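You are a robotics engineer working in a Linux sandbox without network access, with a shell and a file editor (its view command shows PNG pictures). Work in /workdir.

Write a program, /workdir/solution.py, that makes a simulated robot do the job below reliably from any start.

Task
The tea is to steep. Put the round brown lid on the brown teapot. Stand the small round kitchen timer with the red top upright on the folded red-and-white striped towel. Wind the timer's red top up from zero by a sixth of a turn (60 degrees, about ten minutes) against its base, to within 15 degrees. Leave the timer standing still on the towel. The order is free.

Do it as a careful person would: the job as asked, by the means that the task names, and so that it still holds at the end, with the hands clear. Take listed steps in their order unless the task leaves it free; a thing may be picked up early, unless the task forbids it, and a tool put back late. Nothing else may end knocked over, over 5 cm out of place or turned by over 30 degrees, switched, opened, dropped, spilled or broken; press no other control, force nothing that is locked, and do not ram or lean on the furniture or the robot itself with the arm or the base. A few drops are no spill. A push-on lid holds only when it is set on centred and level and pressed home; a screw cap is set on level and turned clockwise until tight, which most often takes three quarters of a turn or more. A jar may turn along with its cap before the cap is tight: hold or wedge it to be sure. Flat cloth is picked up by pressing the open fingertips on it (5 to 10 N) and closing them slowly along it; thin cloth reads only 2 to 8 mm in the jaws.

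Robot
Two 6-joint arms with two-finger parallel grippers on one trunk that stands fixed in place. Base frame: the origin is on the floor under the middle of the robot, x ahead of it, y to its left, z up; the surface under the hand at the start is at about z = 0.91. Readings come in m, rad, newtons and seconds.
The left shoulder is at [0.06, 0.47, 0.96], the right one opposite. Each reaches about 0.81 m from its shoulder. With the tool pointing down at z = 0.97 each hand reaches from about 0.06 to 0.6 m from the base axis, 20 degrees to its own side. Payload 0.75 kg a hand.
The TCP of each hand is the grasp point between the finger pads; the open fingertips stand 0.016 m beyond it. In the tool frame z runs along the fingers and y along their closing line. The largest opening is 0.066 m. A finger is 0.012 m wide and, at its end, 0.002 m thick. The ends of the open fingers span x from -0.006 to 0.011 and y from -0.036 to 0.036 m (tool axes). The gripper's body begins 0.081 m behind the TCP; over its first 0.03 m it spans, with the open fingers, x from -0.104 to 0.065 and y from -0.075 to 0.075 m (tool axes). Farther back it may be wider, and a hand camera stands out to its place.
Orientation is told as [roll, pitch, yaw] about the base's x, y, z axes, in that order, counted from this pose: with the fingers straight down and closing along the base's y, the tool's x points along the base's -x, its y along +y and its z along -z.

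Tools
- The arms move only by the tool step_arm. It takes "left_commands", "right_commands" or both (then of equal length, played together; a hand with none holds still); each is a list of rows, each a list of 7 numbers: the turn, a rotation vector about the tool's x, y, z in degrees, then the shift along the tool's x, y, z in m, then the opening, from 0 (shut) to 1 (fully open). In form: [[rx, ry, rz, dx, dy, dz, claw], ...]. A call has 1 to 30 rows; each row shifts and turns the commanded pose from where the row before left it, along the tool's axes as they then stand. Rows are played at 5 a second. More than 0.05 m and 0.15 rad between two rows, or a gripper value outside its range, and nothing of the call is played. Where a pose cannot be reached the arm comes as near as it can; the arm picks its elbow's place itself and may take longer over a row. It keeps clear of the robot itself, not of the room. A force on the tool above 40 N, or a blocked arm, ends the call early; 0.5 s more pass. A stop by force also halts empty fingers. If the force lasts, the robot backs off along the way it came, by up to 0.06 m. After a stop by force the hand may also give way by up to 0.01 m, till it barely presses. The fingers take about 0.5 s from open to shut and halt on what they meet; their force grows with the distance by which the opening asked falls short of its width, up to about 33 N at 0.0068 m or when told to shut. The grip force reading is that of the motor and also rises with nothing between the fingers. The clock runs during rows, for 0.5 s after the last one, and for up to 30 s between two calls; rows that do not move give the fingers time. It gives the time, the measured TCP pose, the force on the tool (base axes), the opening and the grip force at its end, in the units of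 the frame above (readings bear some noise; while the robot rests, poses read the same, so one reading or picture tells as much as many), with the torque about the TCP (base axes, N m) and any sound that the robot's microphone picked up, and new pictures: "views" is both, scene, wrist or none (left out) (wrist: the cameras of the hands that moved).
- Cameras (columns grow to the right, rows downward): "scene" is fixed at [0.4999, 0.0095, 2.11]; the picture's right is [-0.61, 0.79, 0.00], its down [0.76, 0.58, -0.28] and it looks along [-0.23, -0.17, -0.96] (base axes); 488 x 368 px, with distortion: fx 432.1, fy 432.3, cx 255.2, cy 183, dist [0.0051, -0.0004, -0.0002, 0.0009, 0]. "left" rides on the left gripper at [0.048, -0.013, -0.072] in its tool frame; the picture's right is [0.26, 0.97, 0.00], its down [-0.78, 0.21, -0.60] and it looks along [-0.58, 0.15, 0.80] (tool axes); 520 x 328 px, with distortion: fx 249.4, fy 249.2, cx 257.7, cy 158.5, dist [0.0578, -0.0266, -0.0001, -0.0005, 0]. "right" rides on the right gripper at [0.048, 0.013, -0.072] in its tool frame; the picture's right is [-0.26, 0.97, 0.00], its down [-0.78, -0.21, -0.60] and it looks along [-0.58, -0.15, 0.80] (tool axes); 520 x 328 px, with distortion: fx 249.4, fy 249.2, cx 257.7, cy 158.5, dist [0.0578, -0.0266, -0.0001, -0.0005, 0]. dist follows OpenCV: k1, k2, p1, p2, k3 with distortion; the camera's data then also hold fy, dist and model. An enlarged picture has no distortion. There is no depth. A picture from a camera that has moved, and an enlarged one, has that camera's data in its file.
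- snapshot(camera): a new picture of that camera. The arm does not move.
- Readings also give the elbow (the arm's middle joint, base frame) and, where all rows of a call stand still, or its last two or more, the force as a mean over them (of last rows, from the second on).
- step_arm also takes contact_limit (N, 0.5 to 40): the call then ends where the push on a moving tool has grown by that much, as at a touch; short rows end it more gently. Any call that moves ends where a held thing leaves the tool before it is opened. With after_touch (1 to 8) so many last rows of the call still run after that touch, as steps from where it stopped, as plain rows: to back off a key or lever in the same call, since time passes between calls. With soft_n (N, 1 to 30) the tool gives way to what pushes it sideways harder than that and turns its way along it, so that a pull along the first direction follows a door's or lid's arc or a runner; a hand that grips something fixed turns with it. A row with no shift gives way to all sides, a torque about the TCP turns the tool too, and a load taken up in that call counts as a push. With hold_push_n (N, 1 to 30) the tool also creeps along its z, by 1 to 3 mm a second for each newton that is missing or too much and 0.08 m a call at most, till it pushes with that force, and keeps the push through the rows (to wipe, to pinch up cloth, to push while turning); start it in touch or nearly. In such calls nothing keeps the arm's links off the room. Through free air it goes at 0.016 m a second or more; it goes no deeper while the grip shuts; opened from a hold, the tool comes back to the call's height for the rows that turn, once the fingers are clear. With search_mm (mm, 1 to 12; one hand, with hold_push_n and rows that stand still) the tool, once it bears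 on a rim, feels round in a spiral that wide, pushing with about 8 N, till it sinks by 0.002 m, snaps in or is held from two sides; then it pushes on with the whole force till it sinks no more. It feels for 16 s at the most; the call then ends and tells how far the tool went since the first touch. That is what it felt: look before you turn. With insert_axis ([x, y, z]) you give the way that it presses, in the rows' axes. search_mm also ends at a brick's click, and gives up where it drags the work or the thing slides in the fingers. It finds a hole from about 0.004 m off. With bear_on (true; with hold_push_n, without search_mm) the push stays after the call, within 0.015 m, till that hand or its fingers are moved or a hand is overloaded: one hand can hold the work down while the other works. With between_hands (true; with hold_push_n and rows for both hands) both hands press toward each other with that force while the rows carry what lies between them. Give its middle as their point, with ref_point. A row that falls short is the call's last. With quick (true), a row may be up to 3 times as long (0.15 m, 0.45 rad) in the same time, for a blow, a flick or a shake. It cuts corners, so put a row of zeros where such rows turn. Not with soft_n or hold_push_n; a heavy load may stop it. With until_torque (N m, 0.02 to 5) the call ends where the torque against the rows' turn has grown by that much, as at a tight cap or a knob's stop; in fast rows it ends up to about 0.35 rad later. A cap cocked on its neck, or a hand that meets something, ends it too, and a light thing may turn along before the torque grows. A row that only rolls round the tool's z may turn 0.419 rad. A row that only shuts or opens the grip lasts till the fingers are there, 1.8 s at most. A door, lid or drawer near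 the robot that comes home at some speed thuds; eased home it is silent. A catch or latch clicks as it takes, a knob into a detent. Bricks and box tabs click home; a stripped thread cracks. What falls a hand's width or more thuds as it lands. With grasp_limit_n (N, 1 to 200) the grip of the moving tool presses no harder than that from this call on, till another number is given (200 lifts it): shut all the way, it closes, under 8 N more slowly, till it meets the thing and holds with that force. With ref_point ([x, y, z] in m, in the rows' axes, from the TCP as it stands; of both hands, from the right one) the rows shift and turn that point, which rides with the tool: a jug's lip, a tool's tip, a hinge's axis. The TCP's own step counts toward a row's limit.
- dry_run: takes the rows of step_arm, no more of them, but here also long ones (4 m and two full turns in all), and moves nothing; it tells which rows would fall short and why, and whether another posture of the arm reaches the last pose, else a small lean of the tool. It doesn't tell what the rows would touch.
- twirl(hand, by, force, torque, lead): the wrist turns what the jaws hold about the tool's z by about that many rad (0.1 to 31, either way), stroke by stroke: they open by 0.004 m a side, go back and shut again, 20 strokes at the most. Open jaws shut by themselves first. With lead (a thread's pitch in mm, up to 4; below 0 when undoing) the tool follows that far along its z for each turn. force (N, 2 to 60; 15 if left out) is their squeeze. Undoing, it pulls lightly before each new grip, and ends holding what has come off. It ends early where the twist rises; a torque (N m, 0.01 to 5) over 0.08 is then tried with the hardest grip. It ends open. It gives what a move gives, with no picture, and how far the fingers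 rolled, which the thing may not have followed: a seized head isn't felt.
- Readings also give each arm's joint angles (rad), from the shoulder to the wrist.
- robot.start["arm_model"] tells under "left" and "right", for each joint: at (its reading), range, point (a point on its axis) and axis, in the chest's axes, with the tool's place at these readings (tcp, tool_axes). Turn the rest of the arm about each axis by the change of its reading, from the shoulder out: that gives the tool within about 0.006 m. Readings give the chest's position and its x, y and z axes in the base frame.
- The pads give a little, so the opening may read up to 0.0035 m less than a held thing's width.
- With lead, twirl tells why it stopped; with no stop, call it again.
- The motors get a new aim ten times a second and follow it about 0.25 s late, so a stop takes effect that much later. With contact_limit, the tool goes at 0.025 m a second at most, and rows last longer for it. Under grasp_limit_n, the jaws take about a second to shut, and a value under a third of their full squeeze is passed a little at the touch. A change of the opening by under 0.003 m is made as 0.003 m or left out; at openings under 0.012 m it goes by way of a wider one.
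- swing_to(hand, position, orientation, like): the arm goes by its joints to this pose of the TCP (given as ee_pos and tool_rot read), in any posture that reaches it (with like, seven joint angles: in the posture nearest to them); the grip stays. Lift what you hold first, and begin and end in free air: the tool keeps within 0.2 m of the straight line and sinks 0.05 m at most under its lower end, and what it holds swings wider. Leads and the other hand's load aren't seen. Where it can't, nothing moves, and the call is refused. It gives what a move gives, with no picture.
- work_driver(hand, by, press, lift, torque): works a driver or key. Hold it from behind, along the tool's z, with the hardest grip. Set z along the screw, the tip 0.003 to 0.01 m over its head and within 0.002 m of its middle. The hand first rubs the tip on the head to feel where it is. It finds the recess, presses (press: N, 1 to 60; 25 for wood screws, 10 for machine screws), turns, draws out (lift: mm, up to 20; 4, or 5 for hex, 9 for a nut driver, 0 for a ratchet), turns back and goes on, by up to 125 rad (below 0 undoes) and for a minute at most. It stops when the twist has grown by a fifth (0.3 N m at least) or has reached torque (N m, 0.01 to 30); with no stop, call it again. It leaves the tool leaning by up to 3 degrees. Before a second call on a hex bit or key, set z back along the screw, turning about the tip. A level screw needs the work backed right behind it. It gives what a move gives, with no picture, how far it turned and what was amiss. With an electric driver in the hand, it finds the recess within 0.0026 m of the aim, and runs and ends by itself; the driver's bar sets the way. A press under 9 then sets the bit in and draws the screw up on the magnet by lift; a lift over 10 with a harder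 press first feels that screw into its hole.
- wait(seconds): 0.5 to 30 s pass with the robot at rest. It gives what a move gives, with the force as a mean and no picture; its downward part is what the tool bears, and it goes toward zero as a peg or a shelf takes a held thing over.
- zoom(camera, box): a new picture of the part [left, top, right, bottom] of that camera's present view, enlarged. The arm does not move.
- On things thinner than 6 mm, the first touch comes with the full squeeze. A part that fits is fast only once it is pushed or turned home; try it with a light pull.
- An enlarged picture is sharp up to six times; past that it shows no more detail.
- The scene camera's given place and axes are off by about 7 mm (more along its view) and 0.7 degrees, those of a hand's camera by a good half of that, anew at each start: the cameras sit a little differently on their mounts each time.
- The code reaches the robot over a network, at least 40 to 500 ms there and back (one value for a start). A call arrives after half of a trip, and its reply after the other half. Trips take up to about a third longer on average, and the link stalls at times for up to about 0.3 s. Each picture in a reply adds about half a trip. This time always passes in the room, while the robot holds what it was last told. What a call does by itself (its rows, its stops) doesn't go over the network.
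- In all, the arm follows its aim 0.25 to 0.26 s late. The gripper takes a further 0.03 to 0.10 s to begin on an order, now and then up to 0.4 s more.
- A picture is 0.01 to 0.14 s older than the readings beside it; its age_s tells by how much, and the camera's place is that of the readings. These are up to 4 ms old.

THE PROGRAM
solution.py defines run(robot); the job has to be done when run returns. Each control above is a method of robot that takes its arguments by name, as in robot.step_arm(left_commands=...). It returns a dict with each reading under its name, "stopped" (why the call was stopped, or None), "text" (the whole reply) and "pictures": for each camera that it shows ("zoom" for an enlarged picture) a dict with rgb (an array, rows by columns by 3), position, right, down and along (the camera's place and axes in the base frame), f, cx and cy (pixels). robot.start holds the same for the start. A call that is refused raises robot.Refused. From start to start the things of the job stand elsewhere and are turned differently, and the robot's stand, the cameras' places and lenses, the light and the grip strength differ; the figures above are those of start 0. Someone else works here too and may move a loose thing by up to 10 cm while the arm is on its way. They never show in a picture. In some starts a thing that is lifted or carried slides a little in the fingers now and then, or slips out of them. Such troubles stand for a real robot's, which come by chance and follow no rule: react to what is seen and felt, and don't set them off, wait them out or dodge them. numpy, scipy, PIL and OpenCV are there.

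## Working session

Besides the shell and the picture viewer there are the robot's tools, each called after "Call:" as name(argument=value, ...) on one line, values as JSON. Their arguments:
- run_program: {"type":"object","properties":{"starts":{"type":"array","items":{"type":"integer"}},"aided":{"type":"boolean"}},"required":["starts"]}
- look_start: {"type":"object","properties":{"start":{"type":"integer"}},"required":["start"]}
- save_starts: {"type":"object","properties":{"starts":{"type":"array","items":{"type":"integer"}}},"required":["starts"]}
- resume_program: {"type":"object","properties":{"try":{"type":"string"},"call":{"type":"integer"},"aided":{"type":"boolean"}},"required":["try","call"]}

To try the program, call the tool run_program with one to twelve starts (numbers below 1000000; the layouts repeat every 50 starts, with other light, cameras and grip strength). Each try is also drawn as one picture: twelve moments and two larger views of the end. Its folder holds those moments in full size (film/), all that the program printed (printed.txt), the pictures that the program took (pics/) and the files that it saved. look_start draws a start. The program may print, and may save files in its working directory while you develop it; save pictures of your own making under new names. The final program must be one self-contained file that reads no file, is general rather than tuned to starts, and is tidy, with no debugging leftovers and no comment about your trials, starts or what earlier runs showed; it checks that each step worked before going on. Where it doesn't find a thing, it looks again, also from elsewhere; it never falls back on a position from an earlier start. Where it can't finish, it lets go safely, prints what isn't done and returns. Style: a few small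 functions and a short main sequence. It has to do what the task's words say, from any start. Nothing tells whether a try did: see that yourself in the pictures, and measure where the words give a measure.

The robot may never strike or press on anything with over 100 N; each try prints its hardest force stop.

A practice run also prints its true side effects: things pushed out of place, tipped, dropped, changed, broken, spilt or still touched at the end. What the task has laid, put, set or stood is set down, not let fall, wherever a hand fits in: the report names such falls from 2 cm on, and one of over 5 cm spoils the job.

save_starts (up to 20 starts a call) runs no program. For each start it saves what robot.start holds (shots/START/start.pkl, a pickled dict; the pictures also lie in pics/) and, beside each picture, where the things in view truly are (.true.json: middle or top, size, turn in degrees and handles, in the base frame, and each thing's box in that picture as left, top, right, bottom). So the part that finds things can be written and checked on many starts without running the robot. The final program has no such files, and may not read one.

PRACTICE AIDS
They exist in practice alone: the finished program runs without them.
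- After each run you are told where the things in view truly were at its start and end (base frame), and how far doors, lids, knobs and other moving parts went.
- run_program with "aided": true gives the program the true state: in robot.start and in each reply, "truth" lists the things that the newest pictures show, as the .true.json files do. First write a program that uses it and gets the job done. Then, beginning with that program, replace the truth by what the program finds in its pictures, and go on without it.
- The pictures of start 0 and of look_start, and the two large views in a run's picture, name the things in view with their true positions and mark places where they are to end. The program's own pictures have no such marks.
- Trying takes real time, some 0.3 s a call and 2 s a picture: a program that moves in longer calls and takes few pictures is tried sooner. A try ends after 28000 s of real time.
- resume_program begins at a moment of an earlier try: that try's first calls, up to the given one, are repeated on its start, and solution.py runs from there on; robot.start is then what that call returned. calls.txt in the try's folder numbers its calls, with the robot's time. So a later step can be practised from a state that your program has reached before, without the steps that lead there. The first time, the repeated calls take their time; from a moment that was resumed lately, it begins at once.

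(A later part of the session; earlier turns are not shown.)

```bash
cd /workdir && sed -n 400,800p dev/main.py
```

```text
        for _ in range(6):
            try:
                if self.play(map(self.forward, self.aims(np.array(path[done + 1:]), self.lags))):
                    break
            finally:
                done = np.argmin(norm(path[:-1] - self.joints - self.offsets, axis=1))
                self.place = places[done]
        else:
            raise Failed("the arm is held back")
        self.place = place

    def sink(self, point, at, lean):
        """The same slowly downward. The stiff shoulder and elbow never turn back: the lean gives instead."""
        start, self.place[3] = self.joints + self.offsets, lean
        facing, now = inv(self.pose_at(self.place)), apply(self.pose, at)
        point = at_height(point, min(point[2], now[2]))

        def miss(change):
            pose = self.forward(start + change)
            return np.r_[(apply(pose, at) - point) * [1, 1, 0.4], 0.02 * twist(facing @ pose)[:3], 0.003 * change]

        change = least_squares(miss, np.full(6, 0.01), bounds=(self.LIFTING - 1, 1), x_scale=0.01, gtol=1e-12).x
        aims = self.aims(np.linspace(start, start + change, int(norm(now - point) / 0.008) + 2)[1:], self.lags)
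        if self.play(map(self.forward, aims)):
            self.lags = np.where([change < 0, change >= 0], aims[-1] - self.joints, self.lags)
        self.place[:3] = self.pose[:3, 3]

    def lower(self, point, at, lean):
        """Sink till the point is at its spot in the tool's frame."""
        for _ in range(6):
            self.sink(point, at, lean)
            miss = apply(self.pose, at) - point
            if norm(miss[:2]) < 0.0018 and miss[2] < 0.002:
                return
            if norm(self.aim[:3, 3] - self.forward(self.joints)[:3, 3]) > 0.025:
                break
        if norm(miss[:2]) > 0.004 or miss[2] > 0.004:
            raise Failed("something is in the hand's way")

    def park(self):
        """Draw back, clear of everything, and swing out of the scene camera's way."""
        home = np.r_[self.shoulder + [0.19, 0.06 * self.shoulder[1], 0.2], 0, 0, 0]
        if self.place is not None and np.allclose(self.place, home):
            return
        if self.place is not None:
            self.go(at_height(self.place, max(self.place[2], 1.11)), 0.04 * UP, *self.place[3:])
        self.place, self.aim, self.visit = None, self.pose_at(home), self.visit + 1
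        angles = Rotation.from_matrix(self.aim[:3, :3] @ np.diag([-1, 1, -1])).as_euler("xyz")
        self.read(self.robot.swing_to(hand=self.side, position=home[:3].tolist(), orientation=angles.tolist(),
                                      like=self.robot.start[self.side + "_joint angles"]))
        if self.reply["stopped"]:
            raise Failed(self.reply["stopped"])
        self.place = home

    def grip(self, shape):
        """Shut the fingers on a thing."""
        self.opening, self.visit = 0.0, self.visit + 1
        self.play([self.aim] * 3)
        if abs(self.gap - shape.width) > 0.003:
            raise Failed(f"the {shape.name} is not in the fingers")

    def release(self):
        """Open the fingers and draw them back."""
        self.opening = 1.0
        self.play([self.aim] * 3)
        self.go(self.place[:3] + 0.03 * UP, 0.04 * UP, *self.place[3:], speed=0.06)

    def let_go(self):
        """Lower whatever is still in the fingers till it is borne, and release it."""
        while self.holding and self.pose[2, 3] > COUNTER + 0.06:
            start = self.pose[:3, 3]
            self.sink(start - 0.012 * UP, np.zeros(3), self.place[3])
            if start[2] - self.pose[2, 3] < 0.003:
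                break
        if self.opening == 0:
            self.release()

    def view(self):
        """A picture from the hand's camera, placed where that truly is."""
        self.play([self.aim], views="wrist")
        view = View(self.reply["pictures"][self.side], self.pose @ self.mount)
        if not self.sightings:  # the open fingers in it tell how the camera sits on the hand
            share, tool = fit(view, finger_outline, self.pose, 0.004, 0.004, reach=28)
            if share > 0.7:
                self.mount = inv(tool) @ view.pose
                view.pose = self.pose @ self.mount
        return view

    def zoom(self, point):
        """An enlarged picture of what lies round a point."""
        self.play([self.aim])
        view = View(self.robot.start["pictures"][self.side], self.pose @ self.mount)
        half = np.array([73, 46])
        middle = np.clip(view.pixels(point), half, view.rgb.shape[1::-1] - half).astype(int)
        reply = self.robot.zoom(camera=self.side, box=np.r_[middle - half, middle + half].tolist())
        return View(reply["pictures"]["zoom"], view.pose)

    def learn(self, shape, seen, ground):
        """Fit the joints' offsets so that all things seen stand upright on their ground and stay put.

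        Gives the foot of the thing just seen."""
        in_hand = inv(self.pose) @ seen @ frame(shift=shape.grip * UP)
        self.sightings.append(((shape.name, self.visit), self.joints, in_hand, ground + shape.grip))

        def misfit(offsets):
            errors, last = [], {}
            for name, joints, in_hand, z in self.sightings:
                pose = self.forward(joints + offsets) @ in_hand
                spot = pose[:2, 3]
                errors += [*pose[:2, 2] / 0.024, (pose[2, 3] - z) / 0.003, *(spot - last.get(name, spot)) / 0.004]
                last[name] = spot
            return np.r_[2 * tamed(np.array(errors)), offsets / [0.02, 0.02, 0.02, 0.06, 0.06, 0.06]]

        self.offsets = least_squares(misfit, self.offsets, x_scale=0.01).x
        return (self.pose @ in_hand)[:3, 3] - shape.grip * UP


# ---------------------------------------------------------------- handling

def sight(hand, shape, foot, slack):
    """Look at a thing that should stand within `slack` of `foot`. Gives where its foot is."""
    view = hand.view()
    guesses = [guess for guess in (foot, *discs(view, shape, ground_under(foot))) if norm(guess - foot) < slack]
    fits = [fit(view, partial(round_outline, shape), frame(shift=guess), 0.05, 0.02, reach)
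            for guess, reach in product(guesses, (16, 6))]
    share, seen = max(fits, key=lambda found: found[0])
    under = apply(seen, shape.grip * UP) - shape.grip * UP
    if share < 0.4 or norm(under - foot) > slack:
        raise Failed(f"the {shape.name} is not where it was")
    if seen[2, 2] < np.cos(0.23):  # it leans on something, which tells nothing about the arm
        return under
    return hand.learn(shape, seen, ground_under(foot))


def inspect(hand, shape, foot):
    """Measure a thing that was seen from afar, from two sides."""
    hand.go(foot + shape.height * UP, FAR, 0.1)
    foot = sight(hand, shape, foot, 0.1)
    hand.go(foot + shape.height * UP, MIDWAY, 0.5, roll=0.3)
    return sight(hand, shape, foot, 0.03)


def pick(hand, shape, foot, lean, yaw):
    """Look once more from near by, come down and grip. Gives the thing's pose in the tool's frame."""
    hand.go(foot + shape.grip * UP, NEAR, lean, yaw=yaw)
    foot = sight(hand, shape, foot, 0.02)
    lean = hand.lean_for(foot + (shape.grip + 0.005) * UP, PADS, lean, yaw=yaw)
    hand.go(foot + (shape.grip + 0.04) * UP, PADS, lean, yaw=yaw)
    for height in (0.022, 0.01, 0):
        hand.lower(foot + (shape.grip + height) * UP, PADS, lean)
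    hand.grip(shape)
    return inv(hand.pose) @ frame(shift=foot)


def upright_lean(held):
    """The tool's lean at which a held thing is upright."""
    return np.arctan2(-held[0, 2], -held[2, 2])


def bring(hand, shape, held, goal):
    """Lift a held thing and hold it over its goal. Gives its pose in the tool's frame, as it may have slid."""
    foot, lean = apply(hand.pose, held[:3, 3]), upright_lean(held)
    hand.go(at_height(foot, shape.level), held[:3, 3], lean, yaw=hand.place[5], speed=0.08)
    hand.go(at_height(goal, shape.level), held[:3, 3], lean + 0.05, speed=0.12)
    if shape.level > goal[2] + 0.05:
        hand.go(goal + 0.04 * UP, held[:3, 3], lean + 0.05)
    look = partial(fit, hand.view(), partial(round_outline, shape), hand.pose @ held)
    firm, slid = look(0.003, 0.0003), look(0.08, 0.004)
    return inv(hand.pose) @ (slid if slid[0] > firm[0] + 0.15 else firm)[1]


def set_down(hand, shape, held, goal):
    """Lower a held thing upright onto its goal and feel that it is borne there."""
    foot, lean = held[:3, 3], upright_lean(held)
    for height in (0.024, 0.013):
        hand.lower(goal + height * UP, foot, lean + 1.5 * height)
    hand.sink(goal - 0.008 * UP, foot, lean)
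    if abs(apply(hand.pose, foot)[2] - goal[2]) > shape.slack:
        raise Failed(f"the {shape.name} does not sit down there")


def look_at_dial(hand, foot, side):
    """Read the timer's scale from this side, if the camera can get there."""
    eye = foot + ring(0.13, 0.26, np.array([side]))[0]
    x, y, _ = hand.shoulder - eye
    roll = np.clip((np.arctan2(y, x) - side + np.pi) % (2 * np.pi) - np.pi, -2.85, 2.85)
    if hand.lean_for(eye, hand.mount[:3, 3], 0.0, roll) > 0.6:
        return None, None
    hand.go(eye, hand.mount[:3, 3], 0.0, roll)
    view = hand.zoom(foot + 0.035 * UP)
    share, pose = fit(view, partial(round_outline, TIMER), frame(shift=foot), 0.01, 0.01, reach=40)
    return read_scale(view, pose) if share > 0.4 else (None, None)


def read_dial(hand, foot):
    """Look round the timer for its mark and face it. Gives the angle that it shows, or None."""
    x, y, _ = hand.shoulder - foot
    sides = list(np.arctan2(y, x) + np.array([0, 1.7, 3.0, -1.7]))
    for _ in range(6):
        side = sides.pop(0)
        mark, angle = look_at_dial(hand, foot, side)
        if mark is not None and np.cos(mark - side) > 0.87:
            return angle
        if mark is not None:
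            sides.insert(0, mark)
        if not sides:
            return None


def turn_dial(hand, held, angle):
    """Turn the timer's top clockwise while pressing its base onto the counter. Gives where its foot is."""
    foot, lags = apply(hand.pose, held[:3, 3]), hand.lags[[1, 1]] * hand.LIFTING
    press = 0.003 + 0.03 * hand.away(foot) ** 2  # the arm is the softer the farther it reaches
    for yaw in (angle / 2, -angle / 2):
        hand.go(foot - press * UP, held[:3, 3], upright_lean(held), yaw=yaw, speed=0.05, lags=lags)
    hand.release()
    return foot


# ---------------------------------------------------------------- the job

class Job:
    """The steps. Each finds its things anew, checks its result and may be tried again."""

    def __init__(self, robot):
        self.robot, self.hands = robot, [Hand(robot, side) for side in ("left", "right")]
        self.rings_at, self.dial_in_doubt = 0.0, False

    def attempt(self, step, what):
        """Try a step till it works; else clear the hands and say that it is not done."""
        for _ in range(12):
            try:
                return step()
            except (Failed, self.robot.Refused) as trouble:
                why = trouble
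        with suppress(Failed, self.robot.Refused):
            self.survey()
        print(f"Not done: {what} ({why}).")

    def overview(self):
        return View(self.robot.snapshot(camera="scene")["pictures"]["scene"])

    def survey(self):
        """The scene camera's view, with the hands emptied and out of its way."""
        for hand in self.hands:
            hand.let_go()
            hand.park()
        return self.overview()

    def locate(self, view, name, find):
        """Find a thing in this view or, failing that, with the hands' cameras."""
        spot = find(view)
        for x, y, hand in product((0.3, 0.5), (0.4, 0.1), self.hands):
            if spot is None:
                hand.go(np.array([x, np.copysign(y, hand.shoulder[1]), COUNTER]), 1.6 * FAR, 0.1)
                spot = find(hand.view())
                hand.park()
        if spot is None:
            raise Failed(f"the {name} is nowhere to be seen")
        return spot

    def nearest(self, *points):
        return min(self.hands, key=lambda hand: max(map(hand.away, points)))

    def carry(self, hand, shape, foot, goal, goal_moved):
        """Take a thing to its goal; where that fails, put it back."""
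        def check_goal():
            if goal_moved(self.overview(), apply(hand.pose, held[:3, 3]) + 0.03 * UP):
                raise Failed(f"the place for the {shape.name} has moved")

        lean = max(hand.lean_for(end + (shape.grip + 0.005) * UP, PADS, 0.4) for end in (foot, goal))
        if lean > 1.2:
            raise Failed("out of reach")
        yaw = np.copysign(0.9 * max(lean - 0.55, 0), -hand.shoulder[1])  # keeps the wrist bent
        hand.go(at_height(foot, hand.place[2]), PADS, 0.4, yaw=yaw)
        held = pick(hand, shape, foot, lean, yaw)
        check_goal()
        try:
            held = bring(hand, shape, held, goal)
            check_goal()
            set_down(hand, shape, held, goal)
            check_goal()
        except Failed:
            if hand.holding:
                set_down(hand, shape, bring(hand, shape, held, foot), foot)
            raise
        hand.release()

    def put_lid(self):
        """Measure the lid and the teapot's mouth with the same hand and set the one into the other."""
        view = self.survey()
        lid, pot = (self.locate(view, shape.name, partial(find_round, shape)) for shape in (LID, POT))
        hand = self.nearest(lid, pot)
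        lid = inspect(hand, LID, lid)
        hand.go(pot + POT.grip * UP, MIDWAY, 0.4)
        foot = sight(hand, POT, pot, 0.05)
        hand.go(foot + 0.15 * UP, NEAR, 0.55)
        seat = sight(hand, POT, foot, 0.02) + (LID_SEAT - COUNTER) * UP
        self.carry(hand, LID, lid, seat, partial(has_moved, "brown", pot + POT.height * UP, view))
        if not is_covered(self.survey(), pot):
            raise Failed("the teapot is still open")

    def dial(self):
        """What the timer should show by now."""
        return max(self.rings_at - max(hand.reply["time"] for hand in self.hands), 0) * RUN_DOWN

    def wind_timer(self):
        """Turn the top and read the scale, till it is right. Where the scale can't be seen, the hand's turn counts."""
        foot = self.locate(self.survey(), "timer", find_timer)
        hand = self.nearest(foot)
        foot = inspect(hand, TIMER, foot)
        for _ in range(4):
            shown = read_dial(hand, foot) if self.rings_at else None
            if shown is not None:
                self.rings_at = hand.reply["time"] + shown / RUN_DOWN
            missing = WIND - self.dial()
            if abs(missing) < np.radians(8):
                return
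            angle = missing + np.copysign(BACKLASH, missing)
            held = pick(hand, TIMER, foot, 0.2, angle / 2)
            self.rings_at = hand.reply["time"] + WIND / RUN_DOWN
            foot = turn_dial(hand, held, angle)
        raise Failed("its top does not stay at the angle")

    def stand_timer(self):
        """Carry the timer to the middle of the towel."""
        view = self.survey()
        if is_on_towel(view):
            return
        if self.dial_in_doubt:  # it may have run down or been turned in a failed attempt
            self.wind_timer()
            view = self.survey()
        self.dial_in_doubt = self.rings_at > 0
        foot, towel = self.locate(view, "timer", find_timer), self.locate(view, "towel", find_towel)
        hand = self.nearest(foot, towel)
        hand.go(towel, 1.5 * FAR, 0.1)
        middle = find_towel(hand.view())
        if middle is None or norm(middle - towel) > 0.06:
            raise Failed("the towel is not where it was")
        self.carry(hand, TIMER, inspect(hand, TIMER, foot), middle, partial(has_moved, "red", towel, view))
        if not is_on_towel(self.survey()):
            raise Failed("the timer does not show on the towel")


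def run(robot):
    job = Job(robot)
    job.attempt(job.put_lid, "the lid is not on the teapot")
    job.attempt(job.wind_timer, "the timer is not wound by a sixth of a turn")
    job.attempt(job.stand_timer, "the timer does not stand on the towel")
```

```bash
cd /workdir && cat dev/mk.sh && cat dev/show.sh && wc -l dev/log.py && bash dev/mk.sh && diff <(head -748 solution.py) dev/main.py && echo same
```

```text
#!/bin/bash
cd /workdir; cat dev/main.py "$@" dev/log.py > solution.py
#!/bin/bash
# brief log of the runs with this prefix
for d in /workdir/runs/$1*; do echo "== $(basename $d)"; grep -vE "^ *[0-9]+ +[0-9.]+ +(go|sink|grip|hover) |located| sight " $d/out.txt | cut -c1-${2:-170}; done
92 dev/log.py
same
```

Call:
run_program(starts=[112,113,114,115,116,117,118,119,120,121,122,123], aided=true)

```text
start 112: the program ran to its end; ended at 133 s after 100 calls; force stops 0; side effects: none; picture: runs/026_start112/film.png
truly, at the start (base frame, m): teapot lid middle [0.445, -0.224, 0.93], turned -165.0 degrees; teapot middle [0.612, -0.125, 0.969], turned 80.0 degrees; kitchen timer middle [0.323, 0.299, 0.927], turned 118.0 degrees; folded tea towel middle [0.387, 0.046, 0.918], turned -19.0 degrees; dial middle [0.323, 0.299, 0.958], turned to 0.0 degrees (shut 0.0, open 355.0); measuring jug middle [0.575, 0.335, 0.982], turned -130.0 degrees; cereal bowl middle [0.69, 0.16, 0.944], turned -90.0 degrees
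truly, at the end (base frame, m): teapot lid middle [0.613, -0.122, 1.039], turned -176.0 degrees; teapot middle [0.612, -0.125, 0.969], turned 80.0 degrees; kitchen timer middle [0.384, 0.048, 0.944], turned 98.0 degrees; folded tea towel middle [0.387, 0.046, 0.918], turned -19.0 degrees; dial middle [0.384, 0.048, 0.974], turned to 60.8 degrees (shut 0.0, open 355.0); mug middle [0.4, 0.631, 0.965], turned -90.0 degrees; measuring jug middle [0.575, 0.335, 0.982], turned -130.0 degrees
truly, parts that move: dial turns from 0 (shut) to 355 (open) degrees: 0 at the start, 0 to 67.1 on the way, 60.8 at the end; spray bottle trigger turns from 0 (shut) to 20 (open) degrees: -0 at the start, -0 to -0 on the way, -0 at the end; kettle switch turns from 0 (shut) to 14 (open) degrees: 0 at the start, 0 to 0 on the way, 0 at the end

start 113: the program ran to its end; ended at 136 s after 98 calls; force stops 0; side effects: none; picture: runs/026_start113/film.png
truly, at the start (base frame, m): teapot lid middle [0.31, -0.17, 0.93], turned -79.0 degrees; teapot middle [0.534, -0.147, 0.969], turned -136.0 degrees; kitchen timer middle [0.366, 0.346, 0.927], turned 126.0 degrees; folded tea towel middle [0.343, 0.134, 0.918], turned 21.0 degrees; dial middle [0.366, 0.346, 0.958], turned to 0.0 degrees (shut 0.0, open 355.0); measuring jug middle [0.575, 0.335, 0.982], turned -130.0 degrees; cereal bowl middle [0.69, 0.16, 0.944], turned -90.0 degrees
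truly, at the end (base frame, m): teapot lid middle [0.53, -0.148, 1.039], turned -95.0 degrees; teapot middle [0.533, -0.146, 0.969], turned -139.0 degrees; kitchen timer middle [0.34, 0.134, 0.944], turned 94.0 degrees; folded tea towel middle [0.343, 0.134, 0.918], turned 21.0 degrees; dial middle [0.34, 0.134, 0.974], turned to 58.7 degrees (shut 0.0, open 355.0); mug middle [0.4, 0.631, 0.965], turned -90.0 degrees; measuring jug middle [0.575, 0.335, 0.982], turned -130.0 degrees
truly, parts that move: dial turns from 0 (shut) to 355 (open) degrees: 0 at the start, 0 to 67 on the way, 58.7 at the end; wide unit top drawer slides from 0 (shut) to 420 (open) mm: 0 at the start, 0 to 0 on the way, 0 at the end; kettle switch turns from 0 (shut) to 14 (open) degrees: 0 at the start, 0 to 0 on the way, 0 at the end; kettle lid turns from 0 (shut) to 82 (open) degrees: -0 at the start, -0 to -0 on the way, -0 at the end; kitchen scale tare button slides from 0 (shut) to 2 (open) mm: -0 at the start, -0 to -0 on the way, -0 at the end

start 114: the program ran to its end; ended at 145 s after 116 calls; force stops 0; side effects: none; picture: runs/026_start114/film.png
truly, at the start (base frame, m): teapot lid middle [0.419, -0.302, 0.93], turned -126.0 degrees; teapot middle [0.62, -0.144, 0.969], turned 90.0 degrees; kitchen timer middle [0.351, 0.326, 0.927], turned -145.0 degrees; folded tea towel middle [0.393, 0.04, 0.918], turned -134.0 degrees; dial middle [0.351, 0.326, 0.958], turned to 0.0 degrees (shut 0.0, open 355.0); measuring jug middle [0.575, 0.335, 0.982], turned -130.0 degrees
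truly, at the end (base frame, m): teapot lid middle [0.619, -0.141, 1.039], turned -135.0 degrees; teapot middle [0.62, -0.144, 0.969], turned 90.0 degrees; kitchen timer middle [0.392, 0.046, 0.944], turned -178.0 degrees; folded tea towel middle [0.393, 0.04, 0.918], turned -134.0 degrees; dial middle [0.392, 0.046, 0.974], turned to 59.4 degrees (shut 0.0, open 355.0); measuring jug middle [0.575, 0.335, 0.982], turned -130.0 degrees
truly, parts that move: dial turns from 0 (shut) to 355 (open) degrees: 0 at the start, 0 to 64.1 on the way, 59.4 at the end; kettle switch turns from 0 (shut) to 14 (open) degrees: 0 at the start, 0 to 0 on the way, 0 at the end

start 115: the program ran to its end; ended at 159 s after 123 calls; force stops 0; side effects: none; picture: runs/026_start115/film.png
truly, at the start (base frame, m): teapot lid middle [0.482, -0.204, 0.93], turned -170.0 degrees; teapot middle [0.635, -0.129, 0.969], turned -85.0 degrees; kitchen timer middle [0.381, 0.218, 0.927], turned 25.0 degrees; folded tea towel middle [0.414, -0.002, 0.918], turned -15.0 degrees; dial middle [0.381, 0.218, 0.958], turned to 0.0 degrees (shut 0.0, open 355.0); measuring jug middle [0.575, 0.335, 0.982], turned -130.0 degrees
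truly, at the end (base frame, m): teapot lid middle [0.635, -0.134, 1.039], turned 175.0 degrees; teapot middle [0.635, -0.129, 0.969], turned -85.0 degrees; kitchen timer middle [0.41, 0.001, 0.944], turned 0.0 degrees; folded tea towel middle [0.414, -0.002, 0.918], turned -15.0 degrees; dial middle [0.41, 0.001, 0.974], turned to 58.0 degrees (shut 0.0, open 355.0); measuring jug middle [0.575, 0.335, 0.982], turned -130.0 degrees
truly, parts that move: dial turns from 0 (shut) to 355 (open) degrees: 0 at the start, 0 to 67.2 on the way, 58 at the end; kettle switch turns from 0 (shut) to 14 (open) degrees: 0 at the start, 0 to 0 on the way, 0 at the end; spray bottle trigger turns from 0 (shut) to 20 (open) degrees: -0 at the start, -0 to -0 on the way, -0 at the end; kettle lid turns from 0 (shut) to 82 (open) degrees: -0 at the start, -0 to -0 on the way, -0 at the end

start 116: the program ran to its end; ended at 126 s after 90 calls; force stops 0; side effects: none; picture: runs/026_start116/film.png
truly, at the start (base frame, m): teapot lid middle [0.517, -0.271, 0.93], turned 12.0 degrees; teapot middle [0.67, -0.144, 0.969], turned 90.0 degrees; kitchen timer middle [0.33, 0.172, 0.927], turned -49.0 degrees; folded tea towel middle [0.483, 0.0, 0.918], turned 13.0 degrees; dial middle [0.33, 0.172, 0.958], turned to 0.0 degrees (shut 0.0, open 355.0)
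truly, at the end (base frame, m): teapot lid middle [0.669, -0.141, 1.039], turned -1.0 degrees; teapot middle [0.67, -0.144, 0.969], turned 90.0 degrees; kitchen timer middle [0.481, 0.0, 0.944], turned -54.0 degrees; folded tea towel middle [0.483, 0.0, 0.918], turned 13.0 degrees; dial middle [0.481, 0.0, 0.974], turned to 58.4 degrees (shut 0.0, open 355.0); mug middle [0.45, 0.631, 0.965], turned -90.0 degrees; measuring jug middle [0.625, 0.335, 0.982], turned -130.0 degrees
truly, parts that move: dial turns from 0 (shut) to 355 (open) degrees: 0 at the start, 0 to 65.1 on the way, 58.4 at the end; wide unit top drawer slides from 0 (shut) to 420 (open) mm: 0 at the start, 0 to 0 on the way, 0 at the end

start 117: the program ran to its end; ended at 131 s after 99 calls; force stops 0; side effects: none; picture: runs/026_start117/film.png
truly, at the start (base frame, m): teapot lid middle [0.478, -0.27, 0.93], turned 163.0 degrees; teapot middle [0.63, -0.234, 0.969], turned -91.0 degrees; kitchen timer middle [0.407, 0.181, 0.927], turned 79.0 degrees; folded tea towel middle [0.43, 0.001, 0.918], turned -153.0 degrees; dial middle [0.407, 0.181, 0.958], turned to 0.0 degrees (shut 0.0, open 355.0); measuring jug middle [0.625, 0.285, 0.982], turned -130.0 degrees
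truly, at the end (base frame, m): teapot lid middle [0.63, -0.238, 1.039], turned 158.0 degrees; teapot middle [0.63, -0.234, 0.969], turned -91.0 degrees; kitchen timer middle [0.422, 0.005, 0.944], turned 63.0 degrees; folded tea towel middle [0.43, 0.001, 0.918], turned -153.0 degrees; dial middle [0.422, 0.005, 0.974], turned to 57.1 degrees (shut 0.0, open 355.0); mug middle [0.45, 0.581, 0.965], turned -90.0 degrees
truly, parts that move: dial turns from 0 (shut) to 355 (open) degrees: 0 at the start, 0 to 64.1 on the way, 57.1 at the end; kettle switch turns from 0 (shut) to 14 (open) degrees: 0 at the start, 0 to 0 on the way, 0 at the end

start 118: the program ran to its end; ended at 125 s after 92 calls; force stops 0; side effects: none; picture: runs/026_start118/film.png
truly, at the start (base frame, m): teapot lid middle [0.483, -0.24, 0.93], turned -80.0 degrees; teapot middle [0.655, -0.121, 0.969], turned -93.0 degrees; kitchen timer middle [0.252, 0.25, 0.927], turned -6.0 degrees; folded tea towel middle [0.465, 0.137, 0.918], turned -99.0 degrees; dial middle [0.252, 0.25, 0.958], turned to 0.0 degrees (shut 0.0, open 355.0); measuring jug middle [0.575, 0.385, 0.982], turned -130.0 degrees; cereal bowl middle [0.69, 0.21, 0.944], turned -90.0 degrees
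truly, at the end (base frame, m): teapot lid middle [0.654, -0.127, 1.039], turned -94.0 degrees; teapot middle [0.655, -0.121, 0.969], turned -93.0 degrees; kitchen timer middle [0.464, 0.137, 0.944], turned 1.0 degrees; folded tea towel middle [0.465, 0.137, 0.918], turned -99.0 degrees; dial middle [0.464, 0.137, 0.974], turned to 61.6 degrees (shut 0.0, open 355.0); measuring jug middle [0.575, 0.385, 0.982], turned -130.0 degrees
truly, parts that move: dial turns from 0 (shut) to 355 (open) degrees: 0 at the start, 0 to 67.2 on the way, 61.6 at the end; wide unit top drawer slides from 0 (shut) to 420 (open) mm: 0 at the start, 0 to 0 on the way, 0 at the end; kettle switch turns from 0 (shut) to 14 (open) degrees: 0 at the start, 0 to 0 on the way, 0 at the end

start 119: the program ran to its end; ended at 127 s after 101 calls; force stops 0; side effects: none; picture: runs/026_start119/film.png
truly, at the start (base frame, m): teapot lid middle [0.43, -0.292, 0.93], turned -60.0 degrees; teapot middle [0.596, -0.14, 0.969], turned -2.0 degrees; kitchen timer middle [0.386, 0.339, 0.927], turned -35.0 degrees; folded tea towel middle [0.356, 0.052, 0.918], turned -73.0 degrees; dial middle [0.386, 0.339, 0.958], turned to 0.0 degrees (shut 0.0, open 355.0); measuring jug middle [0.575, 0.335, 0.982], turned -130.0 degrees; cereal bowl middle [0.69, 0.16, 0.944], turned -90.0 degrees
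truly, at the end (base frame, m): teapot lid middle [0.599, -0.141, 1.039], turned -51.0 degrees; teapot middle [0.596, -0.14, 0.969], turned -2.0 degrees; kitchen timer middle [0.352, 0.059, 0.944], turned -65.0 degrees; folded tea towel middle [0.356, 0.052, 0.918], turned -73.0 degrees; dial middle [0.352, 0.059, 0.974], turned to 66.5 degrees (shut 0.0, open 355.0); measuring jug middle [0.575, 0.335, 0.982], turned -130.0 degrees
truly, parts that move: dial turns from 0 (shut) to 355 (open) degrees: 0 at the start, 0 to 70.9 on the way, 66.5 at the end; kettle switch turns from 0 (shut) to 14 (open) degrees: 0 at the start, 0 to 0 on the way, 0 at the end

start 120: the program ran to its end; ended at 150 s after 100 calls; force stops 0; side effects: none; picture: runs/026_start120/film.png
truly, at the start (base frame, m): teapot lid middle [0.358, -0.272, 0.93], turned -2.0 degrees; teapot middle [0.643, -0.19, 0.969], turned -96.0 degrees; kitchen timer middle [0.302, 0.285, 0.927], turned 112.0 degrees; folded tea towel middle [0.423, -0.007, 0.918], turned -142.0 degrees; dial middle [0.302, 0.285, 0.958], turned to 0.0 degrees (shut 0.0, open 355.0); measuring jug middle [0.575, 0.285, 0.982], turned -130.0 degrees
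truly, at the end (base frame, m): teapot lid middle [0.643, -0.197, 1.039], turned -20.0 degrees; teapot middle [0.643, -0.192, 0.969], turned -96.0 degrees; kitchen timer middle [0.418, -0.009, 0.944], turned 93.0 degrees; folded tea towel middle [0.423, -0.007, 0.918], turned -142.0 degrees; dial middle [0.418, -0.009, 0.974], turned to 57.5 degrees (shut 0.0, open 355.0); mug middle [0.4, 0.581, 0.965], turned -90.0 degrees; measuring jug middle [0.575, 0.285, 0.982], turned -130.0 degrees
truly, parts that move: dial turns from 0 (shut) to 355 (open) degrees: 0 at the start, 0 to 63.4 on the way, 57.5 at the end; kettle switch turns from 0 (shut) to 14 (open) degrees: 0 at the start, 0 to 0 on the way, 0 at the end; wide unit top drawer slides from 0 (shut) to 420 (open) mm: 0 at the start, 0 to 0 on the way, 0 at the end

start 121: the program ran to its end; ended at 304 s after 229 calls; force stops 0; side effects: none; picture: runs/026_start121/film.png
truly, at the start (base frame, m): teapot lid middle [0.346, -0.34, 0.93], turned 133.0 degrees; teapot middle [0.62, -0.244, 0.969], turned 90.0 degrees; kitchen timer middle [0.364, 0.247, 0.927], turned -124.0 degrees; folded tea towel middle [0.402, -0.068, 0.918], turned 155.0 degrees; dial middle [0.364, 0.247, 0.958], turned to 0.0 degrees (shut 0.0, open 355.0); measuring jug middle [0.575, 0.235, 0.982], turned -130.0 degrees
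truly, at the end (base frame, m): teapot lid middle [0.62, -0.24, 1.039], turned 125.0 degrees; teapot middle [0.62, -0.244, 0.969], turned 90.0 degrees; kitchen timer middle [0.399, -0.089, 0.944], turned -152.0 degrees; folded tea towel middle [0.402, -0.08, 0.918], turned 159.0 degrees; dial middle [0.399, -0.089, 0.974], turned to 52.7 degrees (shut 0.0, open 355.0)
truly, parts that move: dial turns from 0 (shut) to 355 (open) degrees: 0 at the start, 0 to 68.6 on the way, 52.7 at the end; wide unit top drawer slides from 0 (shut) to 420 (open) mm: 0 at the start, 0 to 0 on the way, 0 at the end; kettle switch turns from 0 (shut) to 14 (open) degrees: 0 at the start, 0 to 0 on the way, 0 at the end

start 122: the program ran to its end; ended at 161 s after 117 calls; force stops 0; side effects: none; picture: runs/026_start122/film.png
truly, at the start (base frame, m): teapot lid middle [0.424, -0.157, 0.93], turned -9.0 degrees; teapot middle [0.667, -0.056, 0.969], turned -92.0 degrees; kitchen timer middle [0.455, 0.171, 0.927], turned -132.0 degrees; folded tea towel middle [0.462, 0.006, 0.918], turned 95.0 degrees; dial middle [0.455, 0.171, 0.958], turned to 0.0 degrees (shut 0.0, open 355.0)
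truly, at the end (base frame, m): teapot lid middle [0.667, -0.06, 1.039], turned -41.0 degrees; teapot middle [0.667, -0.056, 0.969], turned -92.0 degrees; kitchen timer middle [0.459, 0.016, 0.944], turned -148.0 degrees; folded tea towel middle [0.462, 0.006, 0.918], turned 95.0 degrees; dial middle [0.459, 0.016, 0.974], turned to 59.1 degrees (shut 0.0, open 355.0); mug middle [0.45, 0.631, 0.965], turned -90.0 degrees; measuring jug middle [0.625, 0.335, 0.982], turned -130.0 degrees
truly, parts that move: dial turns from 0 (shut) to 355 (open) degrees: 0 at the start, 0 to 63.8 on the way, 59.1 at the end; wide unit top drawer slides from 0 (shut) to 420 (open) mm: 0 at the start, 0 to 0 on the way, 0 at the end; spray bottle trigger turns from 0 (shut) to 20 (open) degrees: -0 at the start, -0 to -0 on the way, -0 at the end; kettle switch turns from 0 (shut) to 14 (open) degrees: 0 at the start, 0 to 0 on the way, 0 at the end

start 123: the program ran to its end; ended at 365 s after 267 calls; force stops 0; side effects: none; picture: runs/026_start123/film.png
truly, at the start (base frame, m): teapot lid middle [0.436, -0.261, 0.93], turned 131.0 degrees; teapot middle [0.62, -0.194, 0.969], turned 90.0 degrees; kitchen timer middle [0.309, 0.301, 0.927], turned 13.0 degrees; folded tea towel middle [0.417, -0.06, 0.918], turned -27.0 degrees; dial middle [0.309, 0.301, 0.958], turned to 0.0 degrees (shut 0.0, open 355.0); measuring jug middle [0.575, 0.285, 0.982], turned -130.0 degrees
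truly, at the end (base frame, m): teapot lid middle [0.621, -0.192, 1.039], turned 132.0 degrees; teapot middle [0.62, -0.194, 0.969], turned 90.0 degrees; kitchen timer middle [0.41, -0.056, 0.944], turned -3.0 degrees; folded tea towel middle [0.417, -0.06, 0.918], turned -27.0 degrees; dial middle [0.41, -0.056, 0.974], turned to 62.2 degrees (shut 0.0, open 355.0); mug middle [0.4, 0.581, 0.965], turned -90.0 degrees; measuring jug middle [0.575, 0.285, 0.982], turned -130.0 degrees
truly, parts that move: dial turns from 0 (shut) to 355 (open) degrees: 0 at the start, 0 to 67.7 on the way, 62.2 at the end; kettle switch turns from 0 (shut) to 14 (open) degrees: 0 at the start, 0 to 0 on the way, 0 at the end
```

```bash
cd /workdir && grep -E "FAILED|STOPPED" runs/026*/out.txt | cut -c1-220; cat dev/log.py
```

```text
runs/026_start114/out.txt: 21  29.3 STOPPED step_arm stopped in row 10 (right hand): the held thing left the tool; the commanded pose is now the measured one
runs/026_start114/out.txt: 21  29.3 FAILED stopped in row 10 (right hand): the held thing left the tool; the commanded pose is now the measured one
runs/026_start115/out.txt: 75  98.9 FAILED the timer is not where it was
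runs/026_start119/out.txt:  7  10.0 FAILED the lid is not where it was
runs/026_start121/out.txt: 21  29.9 STOPPED step_arm stopped in row 5 (right hand): the held thing left the tool; the commanded pose is now the measured one
runs/026_start121/out.txt: 21  29.9 FAILED stopped in row 5 (right hand): the held thing left the tool; the commanded pose is now the measured one
runs/026_start121/out.txt: 44  62.4 STOPPED step_arm stopped in row 8 (right hand): the held thing left the tool; the commanded pose is now the measured one
runs/026_start121/out.txt: 44  62.4 FAILED stopped in row 8 (right hand): the held thing left the tool; the commanded pose is now the measured one
runs/026_start121/out.txt: 68  95.2 STOPPED step_arm stopped in row 6 (right hand): the held thing left the tool; the commanded pose is now the measured one
runs/026_start121/out.txt: 68  95.2 FAILED stopped in row 6 (right hand): the held thing left the tool; the commanded pose is now the measured one
runs/026_start121/out.txt:148 201.0 STOPPED step_arm stopped in row 8 (left hand): the held thing left the tool; the commanded pose is now the measured one
runs/026_start121/out.txt:148 201.0 FAILED stopped in row 8 (left hand): the held thing left the tool; the commanded pose is now the measured one
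runs/026_start121/out.txt:183 246.6 STOPPED step_arm stopped in row 7 (left hand): the held thing left the tool; the commanded pose is now the measured one
runs/026_start121/out.txt:183 246.6 FAILED stopped in row 7 (left hand): the held thing left the tool; the commanded pose is now the measured one
runs/026_start122/out.txt: 22  33.8 STOPPED step_arm stopped in row 5 (right hand): the held thing left the tool; the commanded pose is now the measured one
runs/026_start122/out.txt: 22  33.8 FAILED stopped in row 5 (right hand): the held thing left the tool; the commanded pose is now the measured one
runs/026_start123/out.txt:  7  11.2 FAILED the lid is not where it was
runs/026_start123/out.txt: 28  42.2 STOPPED step_arm stopped in row 10 (right hand): the held thing left the tool; the commanded pose is now the measured one
runs/026_start123/out.txt: 28  42.2 FAILED stopped in row 10 (right hand): the held thing left the tool; the commanded pose is now the measured one
runs/026_start123/out.txt: 51  75.7 STOPPED step_arm stopped in row 9 (right hand): the held thing left the tool; the commanded pose is now the measured one
runs/026_start123/out.txt: 51  75.7 FAILED stopped in row 9 (right hand): the held thing left the tool; the commanded pose is now the measured one
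runs/026_start123/out.txt: 74 108.4 STOPPED step_arm stopped in row 6 (right hand): the held thing left the tool; the commanded pose is now the measured one
runs/026_start123/out.txt: 74 108.4 FAILED stopped in row 6 (right hand): the held thing left the tool; the commanded pose is now the measured one
runs/026_start123/out.txt:158 219.3 STOPPED step_arm stopped in row 3 (left hand): the held thing left the tool; the commanded pose is now the measured one
runs/026_start123/out.txt:158 219.3 FAILED stopped in row 3 (left hand): the held thing left the tool; the commanded pose is now the measured one
runs/026_start123/out.txt:196 270.4 STOPPED step_arm stopped in row 3 (left hand): the held thing left the tool; the commanded pose is now the measured one
runs/026_start123/out.txt:196 270.4 FAILED stopped in row 3 (left hand): the held thing left the tool; the commanded pose is now the measured one


# ---- development logging
import pickle, functools, time as _time
class Recorder:
    def __init__(s, robot): s.r=robot; s.start=robot.start; s.Refused=robot.Refused; s.log=[('start',{},robot.start)]; s.t=0; s.truth={}
    def __getattr__(s, n):
        f=getattr(s.r,n)
        def g(**k):
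            o=f(**k); s.log.append((n,k,{a:b for a,b in o.items() if a!='text'})); s.t=o.get('time',s.t)
            for x in o.get('truth',[]): s.truth[x['name']]=x
            if o.get('stopped'): say('STOPPED',n,o['stopped'])
            for l in o.get('text','').split('\n'):
                if any(w in l.lower() for w in ('sound','heard','thud','click','short')): say('TEXT',l)
            return o
        return g
OUT=open('out.txt','w'); REC=None; EXTRA=[]
def say(*a):
    print(f'{len(REC.log)-1:3} {REC.t:5.1f}',*[np.round(x,4) if isinstance(x,(np.ndarray,float,np.floating)) else x for x in a],file=OUT,flush=True)
def tru(*names):
    out=[]
    for n in names:
        t=REC.truth.get(n)
        if t: out.append(f"{n}:{t['now']}" if n=='dial' else f"{n}:{t['centre']} yaw{t['yaw']} tilt{t['tilt']}")
    return ' '.join(out)
NAMES={'timer':('kitchen timer','dial'),'lid':('teapot lid',),'teapot':('teapot',),'knob':('teapot lid',)}
def onpot():
    a,b=REC.truth.get('teapot lid'),REC.truth.get('teapot')
    if not a or not b: return ''
    c=np.array(b['centre']); u=(np.array(b['handles'][0])-c)*LEVEL; c=c+0.004*u/norm(u)
    d=np.array(a['centre'])-at_height(c,1.039); u=(c-[0.06,-0.47,0])*LEVEL; u/=norm(u)
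    return f"lid-mouth {np.round(1000*np.r_[d@u,d@np.cross(UP,u),d[2]],1)} tilt {a['tilt']}" if norm(d[:2])<0.06 else ''
def peek(tag,*names):
    if 'truth' in REC.start: REC.snapshot(camera='scene'); say('   TRUE',tag,tru(*names),onpot() if 'teapot' in names else '')
def st(h,tag='',point=None,at=None,lean=None):
    m=twist(inv(h.pose_at(h.place))@h.pose); d=h.pose[:3,3]-h.place[:3] if point is None else apply(h.pose,at)-point
    u=(h.place[:3]-h.shoulder)*LEVEL; u/=norm(u); m[3:]=d@u,d@np.cross(UP,u),d[2]
    q=h.joints.copy()
    for _ in range(3): q=q+np.linalg.lstsq(np.transpose([twist(inv(h.forward(q))@h.forward(q+e)) for e in 1e-4*np.eye(6)])/1e-4,twist(inv(h.forward(q))@h.aim),rcond=1e-3)[0]
    f=lambda v,n:'['+' '.join(f'{x:.{n}f}' for x in v)+']'
    say(f"  {tag} {h.side[0]}",f(h.place,3),'miss',f(m[3:]*1000,1),f(np.degrees(m[:3]),1),'lag',f((q-h.joints)*1000,0),'q',f(h.joints,2),'F',f(h.reply[h.side+'_wrist_force'],0),'gap',h.gap)
def _wrap(owner,name,after):
    f=getattr(owner,name) if isinstance(owner,type) else owner[name]
    @functools.wraps(f)
    def g(*a,**k):
        r=f(*a,**k); after(r,*a,**k); return r
    setattr(owner,name,g) if isinstance(owner,type) else owner.__setitem__(name,g)
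_G=globals(); _fits=[]
_wrap(_G,'fit',lambda r,*a,**k:_fits.append(r))
def _learn(r,h,shape,seen,ground):
    share=[q for q,p in _fits if p is seen]; P=h.pose@h.sightings[-1][2]
    say('sight',h.side[0],shape.name,np.round(share,2),'raw',seen[:3,3],'->',r,np.degrees(P[:2,2]).round(1),'offs',np.degrees(h.offsets).round(1),tru(*NAMES[shape.name]))
_wrap(Hand,'learn',_learn)
_wrap(Hand,'go',lambda r,h,*a,**k:st(h,'go'))
_wrap(Hand,'sink',lambda r,h,p,at,lean:st(h,'sink',p,at))
_wrap(Hand,'view',lambda r,h:EXTRA.append(('view',len(REC.log)-1,r.pose,h.pose,h.side)))
_wrap(Hand,'grip',lambda r,h,s:st(h,'grip'))
_wrap(Hand,'zoom',lambda r,h,p:EXTRA.append(('zoom',len(REC.log)-1,r.pose,p)))
_wrap(_G,'read_scale',lambda r,v,p:(say('scale',[None if x is None else round(np.degrees(x),1) for x in r],'share',_fits[-1][0],tru('kitchen timer','dial')),EXTRA.append(('scale',len(REC.log)-1,v.pose,p))))
def _init(self,*a):
    Exception.__init__(self,*a); say('FAILED',*a)
Failed.__init__=_init
def _moved(r,colour,spot,before,after,load):
    kinds=lambda rgb:1 * is_colour(colour, rgb) - is_colour("pale", rgb)
    (points, old), (_, new) = (from_above(view, spot[2], 0.003) for view in (before, after))
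    watched = (norm(points - spot, axis=-1) < 0.17) & (norm(after.pixels(points) - after.pixels(load), axis=-1) > 0.065 * after.focal[0])
    say('has_moved',r,np.sum(kinds(new[watched]) - kinds(old[watched]) == 2)*0.09,tru('teapot') if colour=='brown' else tru('folded tea towel'),onpot() if colour=='brown' else '')
_wrap(_G,'has_moved',_moved)
def _cov(r,view,pot):
    angles = np.linspace(0, 2 * np.pi, 60)
    top, side = (view.colours(view.pixels(pot + ring(radius, z, angles))) for radius, z in ((0.022, 0.12), (0.056, 0.1)))
    say('covered',r,is_colour("brown", top).mean(),np.median(top[:, 0])/np.median(side[:, 0]),onpot())
_wrap(_G,'is_covered',_cov)
_wrap(Job,'locate',lambda r,j,v,name,f:say('located',name,r))
def _bring(r,h,shape,held,goal):
    say('held',shape.name,'share',_fits[-2][0],_fits[-1][0],'change',np.degrees(twist(inv(held)@r)[:3]).round(1),((r-held)[:3,3]*1000).round(1),'foot',(r[:3,3]*1000).round(1))
    EXTRA.append(('held',len(REC.log)-1,shape.name,held,r,h.pose,goal)); st(h,'hover',goal,r[:3,3])
_wrap(_G,'bring',_bring)
def _lower(r,h,p,at,lean):
    if abs(p[2]-LID_SEAT-0.013)<0.004 and h.holding and 'truth' in REC.start:
        REC.snapshot(camera='scene'); u=(p-h.shoulder)*LEVEL; u/=norm(u); d=apply(h.pose,at)-p+0.013*UP
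        say('ALIGN believed',np.round(1000*np.r_[d@u,d@np.cross(UP,u),d[2]],1),onpot(),'lean',lean)
_wrap(Hand,'lower',_lower)
_wrap(_G,'set_down',lambda r,h,shape,held,goal:say('SAT',shape.name,round(1000*(apply(h.pose,held[:3,3])[2]-goal[2]),1),'at',goal))
_wrap(_G,'find_towel',lambda r,v:say('towel',r,tru('folded tea towel')) if v.pose[2,3]<1.8 else None)
_wrap(_G,'is_on_towel',lambda r,v:say('on_towel',r,tru('kitchen timer','dial','folded tea towel')))
_run=run
def run(robot):
    global REC
    REC=Recorder(robot)
    try: _run(REC); say('END',tru('kitchen timer','dial','folded tea towel'),onpot())
    finally: pickle.dump((REC.log,EXTRA),open('log.pkl','wb'))
```

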